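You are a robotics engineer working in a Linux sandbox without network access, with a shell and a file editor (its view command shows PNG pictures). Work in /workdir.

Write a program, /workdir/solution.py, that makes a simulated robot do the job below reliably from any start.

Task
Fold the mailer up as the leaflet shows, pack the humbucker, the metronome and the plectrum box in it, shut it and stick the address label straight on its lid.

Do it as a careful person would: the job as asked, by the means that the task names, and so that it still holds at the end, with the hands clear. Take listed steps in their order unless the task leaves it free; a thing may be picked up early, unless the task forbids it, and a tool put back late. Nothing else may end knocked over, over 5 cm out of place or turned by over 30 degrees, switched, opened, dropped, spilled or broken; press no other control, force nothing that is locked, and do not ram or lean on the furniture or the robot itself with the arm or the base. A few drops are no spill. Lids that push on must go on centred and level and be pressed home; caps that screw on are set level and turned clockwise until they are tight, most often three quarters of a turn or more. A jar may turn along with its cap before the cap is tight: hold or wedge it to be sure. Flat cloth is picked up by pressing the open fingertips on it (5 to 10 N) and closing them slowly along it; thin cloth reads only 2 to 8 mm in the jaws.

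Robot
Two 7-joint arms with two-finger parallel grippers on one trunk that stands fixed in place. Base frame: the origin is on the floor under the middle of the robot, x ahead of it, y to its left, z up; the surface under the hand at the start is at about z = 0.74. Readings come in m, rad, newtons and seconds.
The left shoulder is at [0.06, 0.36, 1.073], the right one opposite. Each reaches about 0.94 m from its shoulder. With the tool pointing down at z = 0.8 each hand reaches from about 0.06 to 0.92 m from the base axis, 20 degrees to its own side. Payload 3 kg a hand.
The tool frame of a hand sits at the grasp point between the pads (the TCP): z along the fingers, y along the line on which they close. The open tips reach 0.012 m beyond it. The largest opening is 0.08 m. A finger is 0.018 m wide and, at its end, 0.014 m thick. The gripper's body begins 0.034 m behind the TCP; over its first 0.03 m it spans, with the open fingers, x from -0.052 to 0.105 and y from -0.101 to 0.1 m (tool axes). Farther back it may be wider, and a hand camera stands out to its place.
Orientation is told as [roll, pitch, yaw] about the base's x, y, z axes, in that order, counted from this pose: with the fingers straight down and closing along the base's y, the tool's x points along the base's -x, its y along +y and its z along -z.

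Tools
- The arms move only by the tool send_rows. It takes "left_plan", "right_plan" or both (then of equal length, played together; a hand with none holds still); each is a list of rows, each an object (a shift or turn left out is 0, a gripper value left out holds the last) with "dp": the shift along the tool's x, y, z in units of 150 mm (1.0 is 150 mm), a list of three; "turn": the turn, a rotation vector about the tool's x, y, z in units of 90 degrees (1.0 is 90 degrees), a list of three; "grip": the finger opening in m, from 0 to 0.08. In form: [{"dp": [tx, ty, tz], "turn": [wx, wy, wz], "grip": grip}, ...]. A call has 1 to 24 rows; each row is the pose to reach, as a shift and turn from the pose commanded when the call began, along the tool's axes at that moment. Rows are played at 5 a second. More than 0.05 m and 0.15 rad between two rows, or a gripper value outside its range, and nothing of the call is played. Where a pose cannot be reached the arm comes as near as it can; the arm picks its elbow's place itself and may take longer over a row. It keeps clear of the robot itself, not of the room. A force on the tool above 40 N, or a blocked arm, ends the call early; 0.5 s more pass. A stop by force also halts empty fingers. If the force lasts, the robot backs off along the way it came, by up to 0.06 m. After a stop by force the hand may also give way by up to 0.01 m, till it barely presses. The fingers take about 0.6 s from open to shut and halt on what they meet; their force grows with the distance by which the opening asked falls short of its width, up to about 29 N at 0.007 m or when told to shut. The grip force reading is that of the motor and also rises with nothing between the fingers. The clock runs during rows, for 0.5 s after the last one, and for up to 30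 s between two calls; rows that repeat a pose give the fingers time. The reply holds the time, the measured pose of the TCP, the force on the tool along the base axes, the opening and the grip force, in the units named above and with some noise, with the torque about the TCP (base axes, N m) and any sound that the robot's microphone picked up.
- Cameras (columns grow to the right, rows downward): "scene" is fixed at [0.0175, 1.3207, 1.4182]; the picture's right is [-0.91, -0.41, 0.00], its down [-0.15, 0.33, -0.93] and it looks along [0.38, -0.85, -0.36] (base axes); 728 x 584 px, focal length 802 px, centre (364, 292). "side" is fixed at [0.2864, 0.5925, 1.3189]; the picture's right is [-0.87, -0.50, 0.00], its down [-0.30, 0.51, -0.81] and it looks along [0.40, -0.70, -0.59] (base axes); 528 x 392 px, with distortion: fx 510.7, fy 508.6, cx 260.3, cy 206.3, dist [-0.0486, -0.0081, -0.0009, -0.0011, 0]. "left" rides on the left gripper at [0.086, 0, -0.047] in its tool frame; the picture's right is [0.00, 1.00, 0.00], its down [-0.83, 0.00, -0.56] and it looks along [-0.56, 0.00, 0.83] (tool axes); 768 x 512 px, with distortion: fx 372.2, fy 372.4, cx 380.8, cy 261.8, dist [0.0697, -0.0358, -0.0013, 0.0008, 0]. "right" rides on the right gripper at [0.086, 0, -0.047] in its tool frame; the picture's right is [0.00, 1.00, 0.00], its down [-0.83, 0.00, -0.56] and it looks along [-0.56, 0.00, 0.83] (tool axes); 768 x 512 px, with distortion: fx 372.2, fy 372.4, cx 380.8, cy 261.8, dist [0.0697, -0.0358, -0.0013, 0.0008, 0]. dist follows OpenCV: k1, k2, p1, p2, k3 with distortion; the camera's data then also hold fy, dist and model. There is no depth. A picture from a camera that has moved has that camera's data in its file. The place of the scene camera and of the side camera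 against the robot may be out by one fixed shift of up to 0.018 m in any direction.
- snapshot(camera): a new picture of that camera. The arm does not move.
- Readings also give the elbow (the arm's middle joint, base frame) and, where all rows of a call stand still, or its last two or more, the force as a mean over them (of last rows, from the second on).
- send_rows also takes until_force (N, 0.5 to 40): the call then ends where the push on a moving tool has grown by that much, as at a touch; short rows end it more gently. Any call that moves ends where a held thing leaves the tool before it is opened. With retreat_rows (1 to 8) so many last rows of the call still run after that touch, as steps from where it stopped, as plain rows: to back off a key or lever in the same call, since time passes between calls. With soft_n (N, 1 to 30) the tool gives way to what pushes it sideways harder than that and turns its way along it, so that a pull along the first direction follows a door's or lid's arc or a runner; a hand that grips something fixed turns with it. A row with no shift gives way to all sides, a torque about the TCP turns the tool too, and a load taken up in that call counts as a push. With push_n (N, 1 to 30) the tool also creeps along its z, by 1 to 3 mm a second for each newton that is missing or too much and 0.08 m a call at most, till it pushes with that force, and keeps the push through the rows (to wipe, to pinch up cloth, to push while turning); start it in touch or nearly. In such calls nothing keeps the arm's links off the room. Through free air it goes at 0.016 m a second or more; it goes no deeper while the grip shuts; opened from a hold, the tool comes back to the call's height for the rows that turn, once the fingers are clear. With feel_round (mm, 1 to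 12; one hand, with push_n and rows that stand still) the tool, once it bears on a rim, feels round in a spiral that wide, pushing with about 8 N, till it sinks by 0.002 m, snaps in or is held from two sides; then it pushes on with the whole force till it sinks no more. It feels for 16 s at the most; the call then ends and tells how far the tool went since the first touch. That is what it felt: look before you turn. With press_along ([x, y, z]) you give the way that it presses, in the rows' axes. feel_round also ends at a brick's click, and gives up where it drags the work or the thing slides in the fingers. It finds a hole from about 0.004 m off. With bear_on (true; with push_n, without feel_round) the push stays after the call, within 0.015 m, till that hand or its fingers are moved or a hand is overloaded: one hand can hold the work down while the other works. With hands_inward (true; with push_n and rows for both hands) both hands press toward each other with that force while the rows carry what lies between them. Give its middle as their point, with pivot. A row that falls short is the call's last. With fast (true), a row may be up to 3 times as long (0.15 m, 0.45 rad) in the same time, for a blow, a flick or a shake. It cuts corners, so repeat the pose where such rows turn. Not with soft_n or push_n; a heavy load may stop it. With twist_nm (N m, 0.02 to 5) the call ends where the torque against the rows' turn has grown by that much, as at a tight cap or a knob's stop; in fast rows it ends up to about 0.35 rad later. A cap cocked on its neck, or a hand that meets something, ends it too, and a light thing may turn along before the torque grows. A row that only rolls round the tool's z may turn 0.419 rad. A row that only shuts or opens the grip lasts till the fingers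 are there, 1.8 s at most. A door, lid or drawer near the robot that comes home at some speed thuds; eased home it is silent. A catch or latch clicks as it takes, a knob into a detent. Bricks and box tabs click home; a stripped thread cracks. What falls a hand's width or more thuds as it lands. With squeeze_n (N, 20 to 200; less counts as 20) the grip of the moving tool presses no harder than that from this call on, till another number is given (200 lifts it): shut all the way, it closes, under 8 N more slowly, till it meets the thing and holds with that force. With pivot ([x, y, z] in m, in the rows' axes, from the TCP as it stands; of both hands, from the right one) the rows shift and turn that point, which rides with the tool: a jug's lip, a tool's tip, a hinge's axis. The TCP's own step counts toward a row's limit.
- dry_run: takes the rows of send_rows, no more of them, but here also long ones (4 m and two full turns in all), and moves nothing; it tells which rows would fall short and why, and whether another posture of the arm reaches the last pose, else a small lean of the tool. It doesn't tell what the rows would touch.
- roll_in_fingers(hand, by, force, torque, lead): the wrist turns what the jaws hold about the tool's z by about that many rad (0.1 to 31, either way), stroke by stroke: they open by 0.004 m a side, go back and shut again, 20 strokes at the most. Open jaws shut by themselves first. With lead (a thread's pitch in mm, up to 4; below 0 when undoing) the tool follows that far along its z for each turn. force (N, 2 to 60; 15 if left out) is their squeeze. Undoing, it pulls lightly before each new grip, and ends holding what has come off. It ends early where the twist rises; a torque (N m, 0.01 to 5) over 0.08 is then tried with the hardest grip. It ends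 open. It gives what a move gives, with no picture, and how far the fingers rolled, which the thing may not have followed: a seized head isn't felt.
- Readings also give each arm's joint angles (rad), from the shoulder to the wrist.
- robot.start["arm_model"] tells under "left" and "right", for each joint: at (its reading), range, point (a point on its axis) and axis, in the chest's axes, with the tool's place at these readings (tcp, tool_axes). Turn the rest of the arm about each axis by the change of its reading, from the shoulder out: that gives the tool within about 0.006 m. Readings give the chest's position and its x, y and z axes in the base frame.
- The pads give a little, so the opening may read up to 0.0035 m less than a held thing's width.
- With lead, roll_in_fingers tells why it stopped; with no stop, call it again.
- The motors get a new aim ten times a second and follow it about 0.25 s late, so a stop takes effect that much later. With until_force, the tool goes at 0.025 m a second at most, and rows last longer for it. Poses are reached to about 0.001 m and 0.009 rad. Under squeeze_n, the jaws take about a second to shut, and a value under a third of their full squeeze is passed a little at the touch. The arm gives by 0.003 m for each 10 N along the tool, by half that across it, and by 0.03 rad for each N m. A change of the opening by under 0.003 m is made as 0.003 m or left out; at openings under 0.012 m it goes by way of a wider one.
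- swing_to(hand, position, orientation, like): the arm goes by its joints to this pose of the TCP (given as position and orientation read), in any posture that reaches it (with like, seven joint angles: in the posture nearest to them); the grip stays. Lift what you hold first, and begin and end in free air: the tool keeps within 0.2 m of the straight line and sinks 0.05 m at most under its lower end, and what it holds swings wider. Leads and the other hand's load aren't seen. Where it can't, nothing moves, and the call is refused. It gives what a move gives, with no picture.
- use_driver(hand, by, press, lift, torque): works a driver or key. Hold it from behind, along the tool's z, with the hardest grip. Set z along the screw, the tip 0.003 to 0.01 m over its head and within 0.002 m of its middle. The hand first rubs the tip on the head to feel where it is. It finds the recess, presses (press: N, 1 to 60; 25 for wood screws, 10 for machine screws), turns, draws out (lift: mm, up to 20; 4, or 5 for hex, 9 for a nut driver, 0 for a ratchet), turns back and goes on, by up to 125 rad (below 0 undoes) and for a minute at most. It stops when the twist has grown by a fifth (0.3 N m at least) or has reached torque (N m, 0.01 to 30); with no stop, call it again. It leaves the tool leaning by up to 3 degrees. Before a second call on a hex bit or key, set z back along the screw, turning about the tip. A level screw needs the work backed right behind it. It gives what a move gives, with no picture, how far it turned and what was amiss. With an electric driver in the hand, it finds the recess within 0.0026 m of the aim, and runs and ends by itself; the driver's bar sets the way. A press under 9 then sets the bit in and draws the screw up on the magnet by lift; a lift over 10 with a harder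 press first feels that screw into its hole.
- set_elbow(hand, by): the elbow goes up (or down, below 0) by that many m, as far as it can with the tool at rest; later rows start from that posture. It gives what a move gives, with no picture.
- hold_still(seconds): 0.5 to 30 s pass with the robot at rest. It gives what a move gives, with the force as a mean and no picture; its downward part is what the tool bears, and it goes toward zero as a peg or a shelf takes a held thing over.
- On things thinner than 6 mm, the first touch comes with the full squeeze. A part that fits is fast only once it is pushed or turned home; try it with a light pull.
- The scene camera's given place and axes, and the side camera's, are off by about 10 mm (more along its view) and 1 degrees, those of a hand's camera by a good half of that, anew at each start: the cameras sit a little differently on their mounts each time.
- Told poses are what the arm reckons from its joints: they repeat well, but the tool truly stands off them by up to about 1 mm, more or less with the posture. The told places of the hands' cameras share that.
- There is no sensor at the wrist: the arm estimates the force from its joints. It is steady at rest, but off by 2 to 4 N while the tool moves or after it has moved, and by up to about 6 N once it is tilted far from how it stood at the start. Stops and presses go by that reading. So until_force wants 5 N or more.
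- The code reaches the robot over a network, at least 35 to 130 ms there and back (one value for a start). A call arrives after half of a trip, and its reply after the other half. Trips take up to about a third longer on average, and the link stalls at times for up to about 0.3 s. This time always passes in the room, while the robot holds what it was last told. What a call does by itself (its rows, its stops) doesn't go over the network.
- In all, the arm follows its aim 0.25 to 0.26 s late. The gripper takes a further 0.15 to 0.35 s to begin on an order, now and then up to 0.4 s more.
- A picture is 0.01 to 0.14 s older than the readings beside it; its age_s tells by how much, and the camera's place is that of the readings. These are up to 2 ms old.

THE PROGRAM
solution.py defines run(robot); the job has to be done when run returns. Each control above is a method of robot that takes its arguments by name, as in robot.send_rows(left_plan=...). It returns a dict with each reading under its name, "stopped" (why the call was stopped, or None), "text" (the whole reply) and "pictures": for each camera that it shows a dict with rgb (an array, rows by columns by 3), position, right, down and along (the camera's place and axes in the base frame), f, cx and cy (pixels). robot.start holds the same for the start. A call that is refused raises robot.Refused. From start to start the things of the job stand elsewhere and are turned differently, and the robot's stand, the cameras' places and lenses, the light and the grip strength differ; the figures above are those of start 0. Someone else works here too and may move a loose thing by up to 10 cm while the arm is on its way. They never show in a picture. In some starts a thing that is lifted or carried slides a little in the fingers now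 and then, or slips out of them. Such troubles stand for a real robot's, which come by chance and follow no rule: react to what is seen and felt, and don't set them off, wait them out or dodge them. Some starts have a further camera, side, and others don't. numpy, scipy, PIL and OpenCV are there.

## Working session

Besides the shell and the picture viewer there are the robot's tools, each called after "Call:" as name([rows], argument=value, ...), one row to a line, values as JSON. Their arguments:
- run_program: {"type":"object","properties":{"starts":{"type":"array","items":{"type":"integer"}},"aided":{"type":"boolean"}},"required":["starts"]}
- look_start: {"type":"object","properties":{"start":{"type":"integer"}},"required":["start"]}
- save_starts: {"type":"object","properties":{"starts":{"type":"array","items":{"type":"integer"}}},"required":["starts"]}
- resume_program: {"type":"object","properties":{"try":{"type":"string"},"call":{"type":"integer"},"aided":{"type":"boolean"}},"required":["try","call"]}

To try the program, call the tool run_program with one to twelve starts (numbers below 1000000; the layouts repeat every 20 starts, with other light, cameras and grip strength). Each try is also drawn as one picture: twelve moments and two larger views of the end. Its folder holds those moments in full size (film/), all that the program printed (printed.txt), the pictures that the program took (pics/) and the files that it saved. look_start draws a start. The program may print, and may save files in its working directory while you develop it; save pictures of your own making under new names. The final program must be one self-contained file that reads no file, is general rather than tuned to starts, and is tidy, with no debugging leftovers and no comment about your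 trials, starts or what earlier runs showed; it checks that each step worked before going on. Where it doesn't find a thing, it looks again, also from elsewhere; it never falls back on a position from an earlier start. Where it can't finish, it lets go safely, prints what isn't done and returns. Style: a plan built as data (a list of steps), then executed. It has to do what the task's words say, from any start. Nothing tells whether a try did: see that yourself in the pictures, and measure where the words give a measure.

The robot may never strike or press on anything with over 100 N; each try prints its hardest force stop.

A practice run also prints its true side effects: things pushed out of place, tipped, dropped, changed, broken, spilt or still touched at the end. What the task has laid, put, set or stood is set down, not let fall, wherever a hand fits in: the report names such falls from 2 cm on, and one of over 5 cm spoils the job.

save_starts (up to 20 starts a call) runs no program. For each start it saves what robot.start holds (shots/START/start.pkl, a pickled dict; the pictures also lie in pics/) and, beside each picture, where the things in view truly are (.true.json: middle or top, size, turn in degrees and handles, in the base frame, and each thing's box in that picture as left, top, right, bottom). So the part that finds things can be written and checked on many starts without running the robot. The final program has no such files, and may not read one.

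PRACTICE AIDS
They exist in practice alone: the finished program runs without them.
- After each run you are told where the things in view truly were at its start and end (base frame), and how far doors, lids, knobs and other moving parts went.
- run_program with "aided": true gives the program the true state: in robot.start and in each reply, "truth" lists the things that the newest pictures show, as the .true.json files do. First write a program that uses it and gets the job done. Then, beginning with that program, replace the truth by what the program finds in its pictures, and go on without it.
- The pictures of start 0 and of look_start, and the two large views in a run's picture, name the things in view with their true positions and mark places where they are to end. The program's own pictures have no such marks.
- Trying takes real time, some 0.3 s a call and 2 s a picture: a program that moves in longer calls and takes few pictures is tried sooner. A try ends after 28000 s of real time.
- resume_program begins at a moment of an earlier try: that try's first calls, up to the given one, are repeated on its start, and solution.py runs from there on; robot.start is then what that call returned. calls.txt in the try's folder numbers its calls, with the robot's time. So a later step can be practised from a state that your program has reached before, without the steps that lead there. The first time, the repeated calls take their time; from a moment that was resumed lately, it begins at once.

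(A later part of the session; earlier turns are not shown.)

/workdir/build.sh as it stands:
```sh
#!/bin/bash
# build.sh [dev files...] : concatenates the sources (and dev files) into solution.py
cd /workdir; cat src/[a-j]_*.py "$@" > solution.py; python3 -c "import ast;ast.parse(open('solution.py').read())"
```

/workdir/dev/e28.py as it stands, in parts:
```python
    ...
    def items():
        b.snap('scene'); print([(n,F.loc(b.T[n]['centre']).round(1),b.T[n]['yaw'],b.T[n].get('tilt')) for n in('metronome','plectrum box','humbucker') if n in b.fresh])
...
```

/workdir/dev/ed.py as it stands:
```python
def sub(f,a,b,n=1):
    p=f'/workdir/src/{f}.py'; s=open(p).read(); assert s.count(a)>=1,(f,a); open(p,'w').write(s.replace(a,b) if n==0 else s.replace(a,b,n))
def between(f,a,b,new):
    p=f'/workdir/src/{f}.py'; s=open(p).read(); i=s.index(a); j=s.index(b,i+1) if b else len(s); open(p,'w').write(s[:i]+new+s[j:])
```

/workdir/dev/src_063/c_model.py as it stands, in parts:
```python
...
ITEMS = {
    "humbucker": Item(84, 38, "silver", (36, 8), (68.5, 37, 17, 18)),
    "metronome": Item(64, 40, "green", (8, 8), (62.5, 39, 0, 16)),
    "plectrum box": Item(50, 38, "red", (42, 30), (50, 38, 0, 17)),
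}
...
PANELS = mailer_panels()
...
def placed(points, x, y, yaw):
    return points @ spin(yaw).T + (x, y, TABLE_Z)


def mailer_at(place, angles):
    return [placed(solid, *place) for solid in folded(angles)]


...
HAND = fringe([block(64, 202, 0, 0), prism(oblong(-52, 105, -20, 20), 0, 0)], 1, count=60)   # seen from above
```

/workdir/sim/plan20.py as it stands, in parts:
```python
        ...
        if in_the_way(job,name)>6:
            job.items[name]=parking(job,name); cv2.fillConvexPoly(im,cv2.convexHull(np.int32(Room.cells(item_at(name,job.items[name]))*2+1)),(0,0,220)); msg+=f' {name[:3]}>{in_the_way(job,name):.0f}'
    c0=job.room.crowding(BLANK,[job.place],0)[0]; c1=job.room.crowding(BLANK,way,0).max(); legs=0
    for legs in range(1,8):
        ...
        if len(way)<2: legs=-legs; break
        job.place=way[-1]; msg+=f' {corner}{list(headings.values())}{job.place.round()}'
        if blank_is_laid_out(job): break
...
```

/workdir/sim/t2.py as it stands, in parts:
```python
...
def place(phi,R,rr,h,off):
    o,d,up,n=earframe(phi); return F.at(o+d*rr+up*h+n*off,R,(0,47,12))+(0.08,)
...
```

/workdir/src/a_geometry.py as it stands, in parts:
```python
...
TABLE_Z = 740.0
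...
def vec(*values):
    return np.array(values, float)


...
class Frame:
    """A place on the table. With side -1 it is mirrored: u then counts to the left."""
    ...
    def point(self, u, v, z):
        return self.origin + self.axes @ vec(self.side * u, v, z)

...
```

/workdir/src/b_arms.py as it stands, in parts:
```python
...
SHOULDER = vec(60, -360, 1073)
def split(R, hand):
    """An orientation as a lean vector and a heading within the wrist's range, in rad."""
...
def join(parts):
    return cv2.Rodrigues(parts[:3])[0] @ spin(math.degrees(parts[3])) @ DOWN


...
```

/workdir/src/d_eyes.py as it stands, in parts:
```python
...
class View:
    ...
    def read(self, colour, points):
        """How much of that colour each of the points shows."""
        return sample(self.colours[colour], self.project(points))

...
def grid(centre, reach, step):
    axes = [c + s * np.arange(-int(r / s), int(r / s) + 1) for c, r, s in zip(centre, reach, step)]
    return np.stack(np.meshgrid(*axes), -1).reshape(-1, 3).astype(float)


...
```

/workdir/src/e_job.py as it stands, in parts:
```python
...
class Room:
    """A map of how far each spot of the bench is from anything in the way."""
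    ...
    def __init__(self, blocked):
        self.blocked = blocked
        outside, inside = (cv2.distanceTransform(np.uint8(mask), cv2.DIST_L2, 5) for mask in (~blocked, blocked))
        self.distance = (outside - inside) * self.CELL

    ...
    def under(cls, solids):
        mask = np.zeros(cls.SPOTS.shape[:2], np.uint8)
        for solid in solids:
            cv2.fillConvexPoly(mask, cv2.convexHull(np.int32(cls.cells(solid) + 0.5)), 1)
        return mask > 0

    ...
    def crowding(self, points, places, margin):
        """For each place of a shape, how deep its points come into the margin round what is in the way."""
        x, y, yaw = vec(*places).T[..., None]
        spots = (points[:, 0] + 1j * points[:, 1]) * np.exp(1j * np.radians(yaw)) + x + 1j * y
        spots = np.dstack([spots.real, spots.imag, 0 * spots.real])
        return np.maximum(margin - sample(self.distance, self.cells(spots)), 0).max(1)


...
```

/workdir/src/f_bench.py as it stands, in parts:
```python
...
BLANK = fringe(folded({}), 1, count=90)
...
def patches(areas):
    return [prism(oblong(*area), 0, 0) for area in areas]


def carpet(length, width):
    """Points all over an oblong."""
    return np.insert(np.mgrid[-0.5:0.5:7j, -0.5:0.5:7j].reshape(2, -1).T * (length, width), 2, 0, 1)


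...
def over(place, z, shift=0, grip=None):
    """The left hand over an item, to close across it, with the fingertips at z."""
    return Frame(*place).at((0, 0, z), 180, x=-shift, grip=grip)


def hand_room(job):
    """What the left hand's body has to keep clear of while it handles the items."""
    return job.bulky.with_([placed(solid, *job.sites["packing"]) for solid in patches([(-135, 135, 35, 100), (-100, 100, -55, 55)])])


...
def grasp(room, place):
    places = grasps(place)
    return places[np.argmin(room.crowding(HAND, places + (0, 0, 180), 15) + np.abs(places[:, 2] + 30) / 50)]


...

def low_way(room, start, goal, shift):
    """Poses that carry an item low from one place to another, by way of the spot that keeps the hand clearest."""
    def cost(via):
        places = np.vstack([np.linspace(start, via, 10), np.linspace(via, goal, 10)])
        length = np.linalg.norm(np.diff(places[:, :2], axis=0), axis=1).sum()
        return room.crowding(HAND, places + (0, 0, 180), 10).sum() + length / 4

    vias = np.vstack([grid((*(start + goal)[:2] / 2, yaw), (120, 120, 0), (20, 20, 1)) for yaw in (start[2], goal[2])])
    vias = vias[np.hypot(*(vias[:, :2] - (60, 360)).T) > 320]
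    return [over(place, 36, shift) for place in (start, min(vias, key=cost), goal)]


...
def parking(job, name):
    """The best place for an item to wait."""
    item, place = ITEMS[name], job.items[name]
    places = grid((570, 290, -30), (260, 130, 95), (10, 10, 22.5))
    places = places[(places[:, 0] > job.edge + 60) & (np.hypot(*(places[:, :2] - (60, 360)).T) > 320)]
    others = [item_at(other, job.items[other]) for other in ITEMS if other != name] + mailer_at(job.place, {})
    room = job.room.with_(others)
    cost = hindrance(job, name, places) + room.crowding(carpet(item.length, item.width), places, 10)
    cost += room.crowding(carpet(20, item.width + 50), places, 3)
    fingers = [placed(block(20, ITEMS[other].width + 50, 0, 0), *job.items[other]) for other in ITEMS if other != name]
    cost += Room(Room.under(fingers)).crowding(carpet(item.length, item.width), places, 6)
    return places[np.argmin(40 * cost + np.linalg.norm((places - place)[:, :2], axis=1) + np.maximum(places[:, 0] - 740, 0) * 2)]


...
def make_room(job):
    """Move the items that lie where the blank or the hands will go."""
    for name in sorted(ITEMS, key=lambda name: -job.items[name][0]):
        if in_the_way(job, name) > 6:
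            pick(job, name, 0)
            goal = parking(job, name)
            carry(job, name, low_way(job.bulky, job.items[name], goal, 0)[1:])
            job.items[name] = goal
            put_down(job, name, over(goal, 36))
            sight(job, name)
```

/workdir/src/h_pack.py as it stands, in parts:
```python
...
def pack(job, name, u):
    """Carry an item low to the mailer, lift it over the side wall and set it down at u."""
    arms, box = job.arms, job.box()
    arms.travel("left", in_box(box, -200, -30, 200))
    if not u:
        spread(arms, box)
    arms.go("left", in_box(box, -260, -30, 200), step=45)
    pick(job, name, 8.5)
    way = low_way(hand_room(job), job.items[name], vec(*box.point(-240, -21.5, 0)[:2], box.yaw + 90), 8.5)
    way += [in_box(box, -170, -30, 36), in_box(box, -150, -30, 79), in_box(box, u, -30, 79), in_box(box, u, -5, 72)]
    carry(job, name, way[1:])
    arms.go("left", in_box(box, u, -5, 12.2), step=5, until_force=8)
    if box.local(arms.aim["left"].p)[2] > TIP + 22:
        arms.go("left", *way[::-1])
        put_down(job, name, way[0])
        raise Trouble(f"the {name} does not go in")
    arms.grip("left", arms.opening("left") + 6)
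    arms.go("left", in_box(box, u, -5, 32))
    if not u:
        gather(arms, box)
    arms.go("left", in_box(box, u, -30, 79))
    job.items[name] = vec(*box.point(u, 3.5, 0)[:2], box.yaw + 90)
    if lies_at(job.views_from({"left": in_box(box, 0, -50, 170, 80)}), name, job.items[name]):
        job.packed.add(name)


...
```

```bash
cd /workdir; python3 - <<'E'
s=open('sim/plan20.py').read()
s=s.replace("    c0=job.room.crowding(BLANK","""    job.latched={1}
    for name in ITEMS:
        g=grasp(hand_room(job),job.items[name]); W=low_way(hand_room(job),g,vec(*Frame(*job.sites['packing']).point(-240,-21.5,0)[:2],0),8.5)
        P=np.vstack([np.linspace(a,b,10) for a,b in zip(*(lambda q:(q,q[1:]))([vec(*w.p[:2],math.degrees(split(w.R,'left')[3])) for w in W]))])
        c=job.bulky.crowding(carpet(30,100),P,0).max(); c2=Room(Room.under([placed(patches([(-135,135,40,60)])[0],*job.sites['packing'])])).crowding(HAND,P+(0,0,180),0).max()
        if c>0 or c2>0: msg+=f' CARRY {name[:3]} {c:.0f} {c2:.0f}'
        if name in moved:
            c=job.room.crowding(carpet(20,ITEMS[name].width+44),[g],0)[0]
            if c>0: msg+=f' FINGERS {name[:3]} {c:.0f}'
    c0=job.room.crowding(BLANK""").replace("msg=''","msg=''; moved=[]").replace("job.items[name]=parking(job,name);","moved.append(name); job.items[name]=parking(job,name);").replace("msg+=f' {corner}{list(headings.values())}{job.place.round()}'","pass")
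open('sim/plan20.py','w').write(s)
E
timeout 560 python3 sim/plan20.py 2>&1 | cut -c1-230
```

```text
0 f525,40(0) l520,10(0) r520,120(0) p520,60(0) | route 0 0 legs 2 |  ple>0 hum>0 met>0 1s
1 f525,40(0) l520,10(0) r520,120(0) p520,60(0) | route 0 0 legs 1 |  pick ple 7 ple>0 met>0 hum>0 1s
2 f425,40(0) l510,10(0) r510,120(0) p510,60(0) | route 0 0 legs 2 |  ple>0 met>0 hum>0 2s
3 f375,40(0) l500,10(0) r485,120(0) p510,60(0) | route 0 0 legs 1 |  met>0 ple>0 hum>0 1s
4 f475,40(0) l510,10(0) r510,120(0) p510,60(0) | route 0 0 legs 3 |  met>0 ple>0 hum>0 1s
5 f325,40(0) l500,5(0) r480,120(0) p510,60(0) | route 0 0 legs 2 |  met>0 ple>0 hum>0 CARRY met 0 12 1s
6 f425,40(0) l510,10(0) r510,120(0) p510,60(0) | route 0 0 legs 2 |  met>0 1s
7 f375,40(0) l460,10(0) r470,120(0) p510,60(0) | route 5 0 legs 2 |  pick ple 26 ple>0 hum>0 met>0 1s
8 f475,40(0) l510,10(0) r510,120(0) p510,60(0) | route 0 0 legs 1 |  met>0 hum>0 ple>0 1s
9 f425,40(0) l510,10(0) r510,120(0) p510,60(0) | route 0 0 legs 3 |  hum>0 met>0 1s
10 f425,40(0) l510,10(0) r510,120(0) p510,60(0) | route 0 0 legs 1 |  ple>0 met>0 hum>0 1s
11 f325,40(0) l510,10(0) r470,120(0) p510,60(0) | route 0 0 legs 2 |  hum>0 met>0 ple>0 1s
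12 f425,40(0) l510,-5(0) r510,120(0) p510,60(0) | route 0 0 legs 1 |  ple>0 hum>0 met>0 FINGERS hum 1 1s
13 f425,40(0) l510,10(0) r510,120(0) p510,60(0) | route 0 0 legs 1 |  ple>0 met>0 hum>0 1s
14 f525,40(0) l520,10(0) r520,120(0) p520,60(0) | route 0 0 legs 1 |  ple>0 met>0 0s
15 f325,40(0) l510,10(0) r455,190(0) p510,60(0) | route 0 0 legs 3 |  met>0 hum>0 1s
16 f375,40(0) l510,10(0) r510,170(0) p510,60(0) | route 0 0 legs 4 |  pick ple 12 ple>0 pick met 11 met>0 hum>0 CARRY ple 0 12 2s
17 f525,40(0) l520,10(0) r520,120(0) p520,60(0) | route 0 0 legs 2 |  met>0 hum>0 ple>0 2s
18 f325,40(0) l480,10(0) r480,120(0) p510,60(0) | route 0 0 legs 2 |  met>0 hum>0 1s
19 f325,40(0) l455,-20(0) r460,100(0) p510,60(0) | route 0 0 legs 1 |  ple>0 met>0 hum>0 1s
```

```bash
cd /workdir; python3 - <<'E'
exec(open('dev/ed.py').read())
between('f_bench','def low_way(','    vias = np.vstack(','''def low_way(job, start, goal, shift):
    """Poses that carry an item low from one place to another, by way of the spot that keeps the hand clearest."""
    lid = Room(Room.under([solid for solid in mailer_at(job.place, job.angles) if solid[:, 2].max() > TABLE_Z + 70]))

    def cost(via):
        places = np.vstack([np.linspace(start, via, 10), np.linspace(via, goal, 10)]) + (0, 0, 180)
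        length = np.linalg.norm(np.diff(places[:, :2], axis=0), axis=1).sum()
        return length + np.sum(job.bulky.crowding(HAND, places, 10) + 8 * lid.crowding(HAND, places, 10)
                               + 8 * job.bulky.crowding(carpet(84, 100), places, 10))

''')
sub('f_bench','low_way(job.bulky, job','low_way(job, job')
sub('h_pack','low_way(hand_room(job), job','low_way(job, job')
s=open('sim/plan20.py').read().replace('low_way(hand_room(job),g','low_way(job,g').replace("    job.latched={1}\n","    job.latched={1}; keep=job.place; job.place=job.sites['packing']; job.angles={**{k:90 for k in PANELS},'floor':0,'lid':7,'tuck flap':0,'left lid wing':0,'right lid wing':0}\n").replace("    c0=job.room.crowding(BLANK","    job.place=keep\n    c0=job.room.crowding(BLANK")
open('sim/plan20.py','w').write(s)
E
timeout 560 python3 sim/plan20.py 5 16 7 2 4 2>&1 | cut -c1-230; python3 - <<'E'
import glob
exec(''.join(open(f).read() for f in sorted(glob.glob('/workdir/src/[a-j]_*.py'))))
r=Room(Room.under([])); print(r.distance.min(), r.crowding(HAND,[(500,0,0)],10))
E
./build.sh src/x_dev.py
```

```text
5 f325,40(0) l500,5(0) r480,120(0) p510,60(0) | route 0 0 legs 2 |  met>0 ple>0 hum>0 CARRY met 0 12 1s
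16 f375,40(0) l510,10(0) r510,170(0) p510,60(0) | route 0 0 legs 4 |  pick ple 12 ple>0 pick met 11 met>0 hum>0 CARRY ple 0 12 2s
7 f375,40(0) l460,10(0) r470,120(0) p510,60(0) | route 5 0 legs 2 |  pick ple 26 ple>0 hum>0 met>0 1s
2 f425,40(0) l510,10(0) r510,120(0) p510,60(0) | route 0 0 legs 2 |  ple>0 met>0 hum>0 2s
4 f475,40(0) l510,10(0) r510,120(0) p510,60(0) | route 0 0 legs 3 |  met>0 ple>0 hum>0 CARRY met 0 1 1s
inf [nan]
<string>:664: RuntimeWarning: overflow encountered in multiply
```

```bash
cd /workdir; python3 - <<'E'
exec(open('dev/ed.py').read())
sub('e_job','self.distance = (outside - inside) * self.CELL','self.distance = np.minimum(outside - inside, 250) * self.CELL')
s=open('sim/plan20.py').read().replace("msg+=f' CARRY {name[:3]} {c:.0f} {c2:.0f}'","msg+=f' CARRY {name[:3]} {c:.0f} {c2:.0f} {g} {P[[0,10,19]].round().tolist()}'")
open('sim/plan20.py','w').write(s)
E
timeout 560 python3 sim/plan20.py 5 16 2>&1 | cut -c1-330
```

```text
5 f325,40(0) l500,5(0) r480,120(0) p510,60(0) | route 0 0 legs 2 |  met>0 ple>0 hum>0 CARRY met 0 12 [700. 220. -30.] [[693.0, 224.0, -30.0], [467.0, 304.0, -30.0], [480.0, 300.0, -0.0]] 1s
16 f375,40(0) l510,10(0) r510,170(0) p510,60(0) | route 0 0 legs 4 |  pick ple 12 ple>0 pick met 11 met>0 hum>0 CARRY ple 0 12 [720.  220.  -52.5] [[715.0, 227.0, -53.0], [499.0, 307.0, -53.0], [480.0, 300.0, -0.0]] 2s
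```

```bash
cd /workdir; python3 - <<'E'
exec(open('dev/ed.py').read())
sub('f_bench','''    vias = np.vstack([grid((*(start + goal)[:2] / 2, yaw), (120, 120, 0), (20, 20, 1)) for yaw in (start[2], goal[2])])
''','''    vias = grid((start + goal) / 2, (100, 100, 75), (20, 20, 25))
''')
sub('f_bench','''    vias = vias[np.hypot(*(vias[:, :2] - (60, 360)).T) > 320]
    return [over(place, 36, shift) for place in (start, min(vias, key=cost), goal)]''','''    via = min([(start + goal) / 2, *vias[in_reach(vias)]], key=cost)
    return [over(place, 36, shift) for place in (start, via, goal)]''')
sub('f_bench','''        length = np.linalg.norm(np.diff(places[:, :2], axis=0), axis=1).sum()
''','''        length = np.linalg.norm(np.diff(places, axis=0), axis=1).sum()
''')
sub('f_bench','''    places = places[(places[:, 0] > job.edge + 60) & (np.hypot(*(places[:, :2] - (60, 360)).T) > 320)]''','''    places = places[(places[:, 0] > job.edge + 60) & in_reach(places)]''')
sub('f_bench','''def hand_room(job):''','''def in_reach(places):
    """Which of these places the left hand can stand over."""
    return (np.linalg.norm(places[:, :2] * (1, -1) - SHOULDER[:2], axis=1) > 320) & (np.abs(places[:, 2] + 30) < 110)


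def hand_room(job):''')
sub('f_bench','carpet(84, 100)','carpet(70, 90)')
E
timeout 560 python3 sim/plan20.py 2>&1 | cut -c1-330 | grep -E "CARRY|FING|Err|Trace"; ./build.sh src/x_dev.py
```

```text
4 f475,40(0) l510,10(0) r510,120(0) p510,60(0) | route 0 0 legs 3 |  met>0 ple>0 hum>0 CARRY met 0 4 [710. 230. -30.] [[703.0, 234.0, -30.0], [551.0, 327.0, -15.0], [480.0, 300.0, -0.0]] 2s
5 f325,40(0) l500,5(0) r480,120(0) p510,60(0) | route 0 0 legs 2 |  met>0 ple>0 hum>0 CARRY met 0 9 [700. 220. -30.] [[693.0, 224.0, -30.0], [490.0, 293.0, 60.0], [480.0, 300.0, -0.0]] 1s
8 f475,40(0) l510,10(0) r510,120(0) p510,60(0) | route 0 0 legs 1 |  met>0 hum>0 ple>0 CARRY met 0 6 [740.  210.   -7.5] [[732.0, 211.0, -8.0], [566.0, 316.0, -4.0], [480.0, 300.0, -0.0]] 1s
12 f425,40(0) l510,-5(0) r510,120(0) p510,60(0) | route 0 0 legs 1 |  ple>0 hum>0 met>0 FINGERS hum 1 CARRY ple 0 8 [700. 250.  60.] [[696.0, 243.0, 60.0], [526.0, 314.0, 5.0], [480.0, 300.0, -0.0]] 1s
13 f425,40(0) l510,10(0) r510,120(0) p510,60(0) | route 0 0 legs 1 |  ple>0 met>0 hum>0 CARRY ple 0 3 [700. 230. -30.] [[693.0, 234.0, -30.0], [588.0, 310.0, -40.0], [480.0, 300.0, -0.0]] 1s
16 f375,40(0) l510,10(0) r510,170(0) p510,60(0) | route 0 0 legs 4 |  pick ple 12 ple>0 pick met 11 met>0 hum>0 CARRY ple 0 6 [720.  220.  -52.5] [[715.0, 227.0, -53.0], [519.0, 294.0, 49.0], [480.0, 300.0, -0.0]] 2s
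```

```bash
cd /workdir; python3 - <<'E'
exec(open('dev/ed.py').read())
sub('f_bench','''job.bulky.crowding(HAND, places, 10) + 8 * lid.crowding(HAND, places, 10)
                               + 8 * job.bulky.crowding(carpet(70, 90), places, 10))''','''job.bulky.crowding(HAND, places, 10) / 2 + lid.crowding(HAND, places, 18) ** 2
                               + job.bulky.crowding(carpet(70, 90), places, 15) ** 2)''')
E
timeout 560 python3 sim/plan20.py 2>&1 | cut -c1-330 | grep -E "CARRY|FING|Err|Trace"; ./build.sh src/x_dev.py
```

```text
5 f325,40(0) l500,5(0) r480,120(0) p510,60(0) | route 0 0 legs 2 |  met>0 ple>0 hum>0 CARRY met 0 9 [700. 220. -30.] [[693.0, 224.0, -30.0], [490.0, 293.0, 60.0], [480.0, 300.0, -0.0]] 1s
12 f425,40(0) l510,-5(0) r510,120(0) p510,60(0) | route 0 0 legs 1 |  ple>0 hum>0 met>0 FINGERS hum 1 CARRY ple 0 7 [700. 250.  60.] [[696.0, 243.0, 60.0], [526.0, 334.0, 5.0], [480.0, 300.0, -0.0]] 1s
```

Call:
run_program(starts=[7,16,5,9], aided=true)

```text
start 7: the program ran to its end; ended at 152 s after 121 calls; force stops 3, the hardest at 40 N; side effects: none; picture: runs/066_start7/film.png
truly, at the start (base frame, m): mailer middle [0.446, -0.117, 0.741], turned -113.0 degrees; humbucker middle [0.549, 0.197, 0.75], turned 87.0 degrees; mailer inside top [0.449, -0.118, 0.743], turned -113.0 degrees; metronome middle [0.435, 0.356, 0.749], turned 5.0 degrees; plectrum box middle [0.611, 0.312, 0.749], turned -25.0 degrees; address label middle [0.581, -0.386, 0.816], turned -61.0 degrees; power plug middle [0.537, 0.401, 0.745], turned 90.0 degrees; mailer back wall middle [0.518, -0.147, 0.741], turned to -0.0 degrees (shut 90.0, open 0.0); mailer right back ear middle [0.471, -0.254, 0.741], turned to 0.0 degrees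 (shut 90.0, open 0.0); power plug middle [0.537, 0.443, 0.745], turned 90.0 degrees; mailer lid middle [0.588, -0.177, 0.741], turned to -0.0 degrees (shut 90.0, open 0.0); mailer right lid wing middle [0.547, -0.275, 0.741], turned to 0.0 degrees (shut 90.0, open 0.0); mailer right outer wall middle [0.397, -0.232, 0.741], turned to -0.0 degrees (shut 90.0, open 0.0); power lead middle [0.425, 0.422, 0.742]; mailer right wall top middle [0.385, -0.259, 0.741], turned to -0.0 degrees (shut 90.0, open 0.0); patch plug middle [0.544, 0.487, 0.746], turned 90.0 degrees
truly, at the end (base frame, m): mailer middle [0.446, -0.117, 0.741], turned -113.0 degrees; humbucker middle [0.549, 0.197, 0.75], turned 87.0 degrees; mailer inside top [0.449, -0.118, 0.743], turned -113.0 degrees; metronome middle [0.435, 0.356, 0.749], turned 5.0 degrees; plectrum box middle [0.611, 0.312, 0.749], turned -25.0 degrees; address label middle [0.581, -0.386, 0.816], turned -61.0 degrees; mailer right back ear middle [0.471, -0.254, 0.741], turned to 0.0 degrees (shut 90.0, open 0.0); mailer right lid wing middle [0.547, -0.275, 0.741], turned to 0.0 degrees (shut 90.0, open 0.0); mailer right outer wall middle [0.397, -0.232, 0.741], turned to -0.0 degrees (shut 90.0, open 0.0); mailer right wall top middle [0.385, -0.259, 0.741], turned to -0.0 degrees (shut 90.0, open 0.0); mailer back wall middle [0.518, -0.147, 0.741], turned to -0.0 degrees (shut 90.0, open 0.0); mailer right inner wall middle [0.374, -0.286, 0.741], turned to 0.0 degrees (shut 90.0, open 0.0); mailer lid middle [0.588, -0.177, 0.741], turned to -0.0 degrees (shut 90.0, open 0.0); label feeder middle [0.628, -0.361, 0.777], turned -61.0 degrees; mailer right front ear middle [0.329, -0.195, 0.741], turned to -0.0 degrees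 (shut 90.0, open 0.0); power plug middle [0.537, 0.401, 0.745], turned 90.0 degrees
truly, parts that move: mailer back wall turns from 90 (shut) to 0 (open) degrees: -0 at the start, -0 to -0 on the way, -0 at the end; mailer right back ear turns from 90 (shut) to 0 (open) degrees: 0 at the start, 0 to 0 on the way, 0 at the end; mailer lid turns from 90 (shut) to 0 (open) degrees: -0 at the start, -0 to -0 on the way, -0 at the end; mailer right lid wing turns from 90 (shut) to 0 (open) degrees: 0 at the start, 0 to 0 on the way, 0 at the end; mailer right outer wall turns from 90 (shut) to 0 (open) degrees: -0 at the start, -0 to -0 on the way, -0 at the end; mailer right wall top turns from 90 (shut) to 0 (open) degrees: -0 at the start, -0 to -0 on the way, -0 at the end; mailer right inner wall turns from 90 (shut) to 0 (open) degrees: 0 at the start, 0 to 0 on the way, 0 at the end; mailer front wall turns from 90 (shut) to 0 (open) degrees: 0 at the start, 0 to 0 on the way, 0 at the end

start 16: the program ran to its end; ended at 872 s after 499 calls; force stops 1, the hardest at 40 N; side effects: none; picture: runs/066_start16/film.png
truly, at the start (base frame, m): mailer middle [0.567, -0.014, 0.741], turned 96.0 degrees; humbucker middle [0.402, 0.231, 0.75], turned -131.0 degrees; mailer inside top [0.563, -0.014, 0.743], turned 96.0 degrees; metronome middle [0.55, 0.338, 0.749], turned 68.0 degrees; plectrum box middle [0.652, 0.234, 0.749], turned -86.0 degrees; address label middle [0.423, -0.272, 0.816], turned -91.0 degrees; mailer left back ear middle [0.502, -0.138, 0.741], turned to 0.0 degrees (shut 90.0, open 0.0); mailer left outer wall middle [0.579, -0.138, 0.741], turned to -0.0 degrees (shut 90.0, open 0.0); mailer left wall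 top middle [0.582, -0.168, 0.741], turned to -0.0 degrees (shut 90.0, open 0.0); label feeder middle [0.476, -0.273, 0.777], turned -91.0 degrees; mailer left inner wall middle [0.585, -0.197, 0.741], turned to 0.0 degrees (shut 90.0, open 0.0); mailer left lid wing middle [0.423, -0.134, 0.741], turned to 0.0 degrees (shut 90.0, open 0.0); mailer back wall middle [0.489, -0.021, 0.741], turned to -0.0 degrees (shut 90.0, open 0.0); mailer left front ear middle [0.654, -0.123, 0.741], turned to -0.0 degrees (shut 90.0, open 0.0); mailer lid middle [0.413, -0.029, 0.741], turned to -0.0 degrees (shut 90.0, open 0.0); mailer front wall middle [0.644, -0.006, 0.741], turned to 0.0 degrees (shut 90.0, open 0.0)
truly, at the end (base frame, m): mailer middle [0.513, 0.171, 0.741], turned -90.0 degrees; humbucker middle [0.76, 0.301, 0.75], turned 150.0 degrees; mailer inside top [0.517, 0.171, 0.743], turned -90.0 degrees; metronome middle [0.399, 0.35, 0.749], turned -120.0 degrees; plectrum box middle [0.7, 0.27, 0.749], turned -120.0 degrees; address label middle [0.423, -0.272, 0.816], turned -91.0 degrees; mailer right lid wing middle [0.558, 0.064, 0.845], turned to 0.0 degrees (shut 90.0, open 0.0); mailer left lid wing middle [0.559, 0.276, 0.845], turned to 0.0 degrees (shut 90.0, open 0.0); mailer left wall top middle [0.513, 0.266, 0.795], turned to 78.5 degrees (shut 90.0, open 0.0); mailer tuck flap middle [0.551, 0.17, 0.916], turned to -3.3 degrees (shut 90.0, open 0.0); mailer right wall top middle [0.513, 0.075, 0.794], turned to 92.8 degrees (shut 90.0, open 0.0); mailer right outer wall middle [0.513, 0.072, 0.768], turned to 89.5 degrees (shut 90.0, open 0.0); mailer left outer wall middle [0.513, 0.269, 0.768], turned to 89.6 degrees (shut 90.0, open 0.0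); mailer left inner wall middle [0.513, 0.262, 0.77], turned to 100.6 degrees (shut 90.0, open 0.0); mailer right inner wall middle [0.513, 0.079, 0.768], turned to 86.4 degrees (shut 90.0, open 0.0); power plug middle [0.537, 0.401, 0.745], turned 90.0 degrees
truly, parts that move: mailer left back ear turns from 90 (shut) to 0 (open) degrees: 0 at the start, -5.8 to 140.2 on the way, 89.4 at the end; mailer left outer wall turns from 90 (shut) to 0 (open) degrees: -0 at the start, -0.1 to 90.6 on the way, 89.6 at the end; mailer left wall top turns from 90 (shut) to 0 (open) degrees: -0 at the start, -0.8 to 79.3 on the way, 78.5 at the end; mailer left inner wall turns from 90 (shut) to 0 (open) degrees: 0 at the start, -0.1 to 122.8 on the way, 100.6 at the end; mailer left lid wing turns from 90 (shut) to 0 (open) degrees: 0 at the start, 0 to 0 on the way, 0 at the end; mailer back wall turns from 90 (shut) to 0 (open) degrees: -0 at the start, -0 to 97.5 on the way, 89 at the end; mailer left front ear turns from 90 (shut) to 0 (open) degrees: -0 at the start, -2.1 to 151 on the way, 89.4 at the end; mailer lid turns from 90 (shut) to 0 (open) degrees: -0 at the start, -0 to 27.8 on the way, 8.2 at the end

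start 5: the program ran to its end; ended at 1083 s after 644 calls; force stops 0; side effects: none; picture: runs/066_start5/film.png
truly, at the start (base frame, m): mailer middle [0.435, -0.168, 0.741], turned -80.0 degrees; humbucker middle [0.404, 0.271, 0.75], turned 83.0 degrees; mailer inside top [0.439, -0.167, 0.743], turned -80.0 degrees; metronome middle [0.59, 0.141, 0.749], turned 119.0 degrees; plectrum box middle [0.439, 0.181, 0.749], turned -26.0 degrees; address label middle [0.362, -0.435, 0.816], turned -105.0 degrees; mailer right back ear middle [0.531, -0.27, 0.741], turned to 0.0 degrees (shut 90.0, open 0.0); mailer right lid wing middle [0.606, -0.245, 0.741], turned to 0.0 degrees (shut 90.0, open 0.0); mailer right wall top middle [0.462, -0.321, 0.741], turned to -0.0 degrees (shut 90.0, open 0.0); mailer right outer wall middle [0.457, -0.291, 0.741], turned to -0.0 degrees (shut 90.0, open 0.0); power plug middle [0.487, 0.351, 0.745], turned 90.0 degrees; mailer right inner wall middle [0.467, -0.349, 0.741], turned to 0.0 degrees (shut 90.0, open 0.0); mailer lid middle [0.587, -0.141, 0.741], turned to -0.0 degrees (shut 90.0, open 0.0); mailer back wall middle [0.512, -0.154, 0.741], turned to -0.0 degrees (shut 90.0, open 0.0); power plug middle [0.487, 0.393, 0.745], turned 90.0 degrees; label feeder middle [0.413, -0.449, 0.777], turned -105.0 degrees
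truly, at the end (base frame, m): mailer middle [0.54, 0.061, 0.741], turned -89.0 degrees; humbucker middle [0.54, 0.063, 0.753], turned -179.0 degrees; mailer inside top [0.544, 0.061, 0.743], turned -89.0 degrees; metronome middle [0.543, 0.121, 0.752], turned -180.0 degrees; plectrum box middle [0.545, 0.005, 0.752], turned 3.0 degrees; address label middle [0.542, 0.043, 0.794], turned -89.0 degrees; mailer right wall top middle [0.542, -0.034, 0.794], turned to 91.8 degrees (shut 90.0, open 0.0); mailer right outer wall middle [0.542, -0.037, 0.768], turned to 89.5 degrees (shut 90.0, open 0.0); mailer right lid wing middle [0.542, -0.026, 0.773], turned to 89.7 degrees (shut 90.0, open 0.0); mailer right inner wall middle [0.542, -0.03, 0.769], turned to 87.4 degrees (shut 90.0, open 0.0); mailer right front ear middle [0.512, -0.035, 0.767], turned to 89.4 degrees (shut 90.0, open 0.0); mailer right back ear middle [0.571, -0.034, 0.766], turned to 89.4 degrees (shut 90.0, open 0.0); mailer lid middle [0.541, 0.061, 0.792], turned to 91.5 degrees (shut 90.0, open 0.0); patch plug middle [0.494, 0.437, 0.746], turned 90.0 degrees; patch plug middle [0.494, 0.479, 0.746], turned 90.0 degrees; power plug middle [0.487, 0.393, 0.745], turned 90.0 degrees
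truly, parts that move: mailer right back ear turns from 90 (shut) to 0 (open) degrees: 0 at the start, -1 to 146.5 on the way, 89.4 at the end; mailer right lid wing turns from 90 (shut) to 0 (open) degrees: 0 at the start, 0 to 153.7 on the way, 89.7 at the end; mailer right wall top turns from 90 (shut) to 0 (open) degrees: -0 at the start, -0 to 99.5 on the way, 91.8 at the end; mailer right outer wall turns from 90 (shut) to 0 (open) degrees: -0 at the start, -0 to 90.5 on the way, 89.5 at the end; mailer right inner wall turns from 90 (shut) to 0 (open) degrees: 0 at the start, 0 to 105.9 on the way, 87.4 at the end; mailer lid turns from 90 (shut) to 0 (open) degrees: -0 at the start, -0.7 to 91.5 on the way, 91.5 at the end; mailer back wall turns from 90 (shut) to 0 (open) degrees: -0 at the start, -1.4 to 91.4 on the way, 91.2 at the end; mailer tuck flap turns from 90 (shut) to 0 (open) degrees: -0 at the start, -3.2 to 115.9 on the way, 88 at the end

start 9: the program ran to its end; ended at 484 s after 276 calls; force stops 0; side effects: none; picture: runs/066_start9/film.png
truly, at the start (base frame, m): mailer middle [0.509, -0.061, 0.741], turned 40.0 degrees; humbucker middle [0.526, 0.279, 0.75], turned -17.0 degrees; mailer inside top [0.507, -0.058, 0.743], turned 40.0 degrees; metronome middle [0.417, 0.269, 0.749], turned -151.0 degrees; plectrum box middle [0.742, 0.317, 0.749], turned -160.0 degrees; address label middle [0.631, -0.321, 0.816], turned -90.0 degrees; mailer left front ear middle [0.47, -0.195, 0.741], turned to -0.0 degrees (shut 90.0, open 0.0); mailer front wall middle [0.56, -0.12, 0.741], turned to 0.0 degrees (shut 90.0, open 0.0); mailer left outer wall middle [0.414, -0.142, 0.741], turned to -0.0 degrees (shut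 90.0, open 0.0); mailer left wall top middle [0.392, -0.161, 0.741], turned to 0.0 degrees (shut 90.0, open 0.0); mailer left inner wall middle [0.37, -0.18, 0.741], turned to 0.0 degrees (shut 90.0, open 0.0); mailer left back ear middle [0.371, -0.078, 0.741], turned to 0.0 degrees (shut 90.0, open 0.0); label feeder middle [0.684, -0.321, 0.777], turned -90.0 degrees; mailer back wall middle [0.459, -0.001, 0.741], turned to -0.0 degrees (shut 90.0, open 0.0); mailer right front ear middle [0.648, -0.043, 0.741], turned to -0.0 degrees (shut 90.0, open 0.0); mailer right outer wall middle [0.604, 0.021, 0.741], turned to -0.0 degrees (shut 90.0, open 0.0)
truly, at the end (base frame, m): mailer middle [0.393, 0.044, 0.792], turned -118.0 degrees; humbucker middle [0.582, 0.346, 0.75], turned 15.0 degrees; mailer inside top [0.395, 0.042, 0.788], turned -118.0 degrees; metronome middle [0.419, 0.379, 0.749], turned 60.0 degrees; plectrum box middle [0.742, 0.317, 0.749], turned -160.0 degrees; address label middle [0.631, -0.321, 0.816], turned -90.0 degrees; mailer left front ear middle [0.457, 0.12, 0.833], turned to 82.3 degrees (shut 90.0, open 0.0); mailer left wall top middle [0.493, 0.138, 0.802], turned to 34.2 degrees (shut 90.0, open 0.0); mailer left inner wall middle [0.494, 0.112, 0.805], turned to 69.7 degrees (shut 90.0, open 0.0); mailer left outer wall middle [0.465, 0.135, 0.797], turned to 52.0 degrees (shut 90.0, open 0.0); mailer front wall middle [0.403, 0.038, 0.853], turned to 77.9 degrees (shut 90.0, open 0.0); mailer right front ear middle [0.347, -0.065, 0.853], turned to 0.1 degrees (shut 90.0, open 0.0); mailer left back ear middle [0.471, 0.112, 0.764], turned to 82.3 degrees (shut 90.0, open 0.0); label feeder middle [0.684, -0.321, 0.777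], turned -90.0 degrees; mailer tuck flap middle [0.557, -0.045, 0.755], turned to 1.2 degrees (shut 90.0, open 0.0); mailer left lid wing middle [0.544, 0.083, 0.747], turned to -0.0 degrees (shut 90.0, open 0.0)
truly, parts that move: mailer left front ear turns from 90 (shut) to 0 (open) degrees: -0 at the start, -0 to 147.2 on the way, 82.3 at the end; mailer front wall turns from 90 (shut) to 0 (open) degrees: 0 at the start, -2.6 to 133.6 on the way, 77.9 at the end; mailer left outer wall turns from 90 (shut) to 0 (open) degrees: -0 at the start, -0.4 to 90.6 on the way, 52 at the end; mailer left wall top turns from 90 (shut) to 0 (open) degrees: 0 at the start, -0.7 to 66.9 on the way, 34.2 at the end; mailer left inner wall turns from 90 (shut) to 0 (open) degrees: 0 at the start, 0 to 121 on the way, 69.7 at the end; mailer left back ear turns from 90 (shut) to 0 (open) degrees: 0 at the start, -5.4 to 143.9 on the way, 82.3 at the end; mailer back wall turns from 90 (shut) to 0 (open) degrees: -0 at the start, -0.3 to 81.8 on the way, 76.6 at the end; mailer right front ear turns from 90 (shut) to 0 (open) degrees: -0 at the start, -0 to 1.5 on the way, 0.1 at the end
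```

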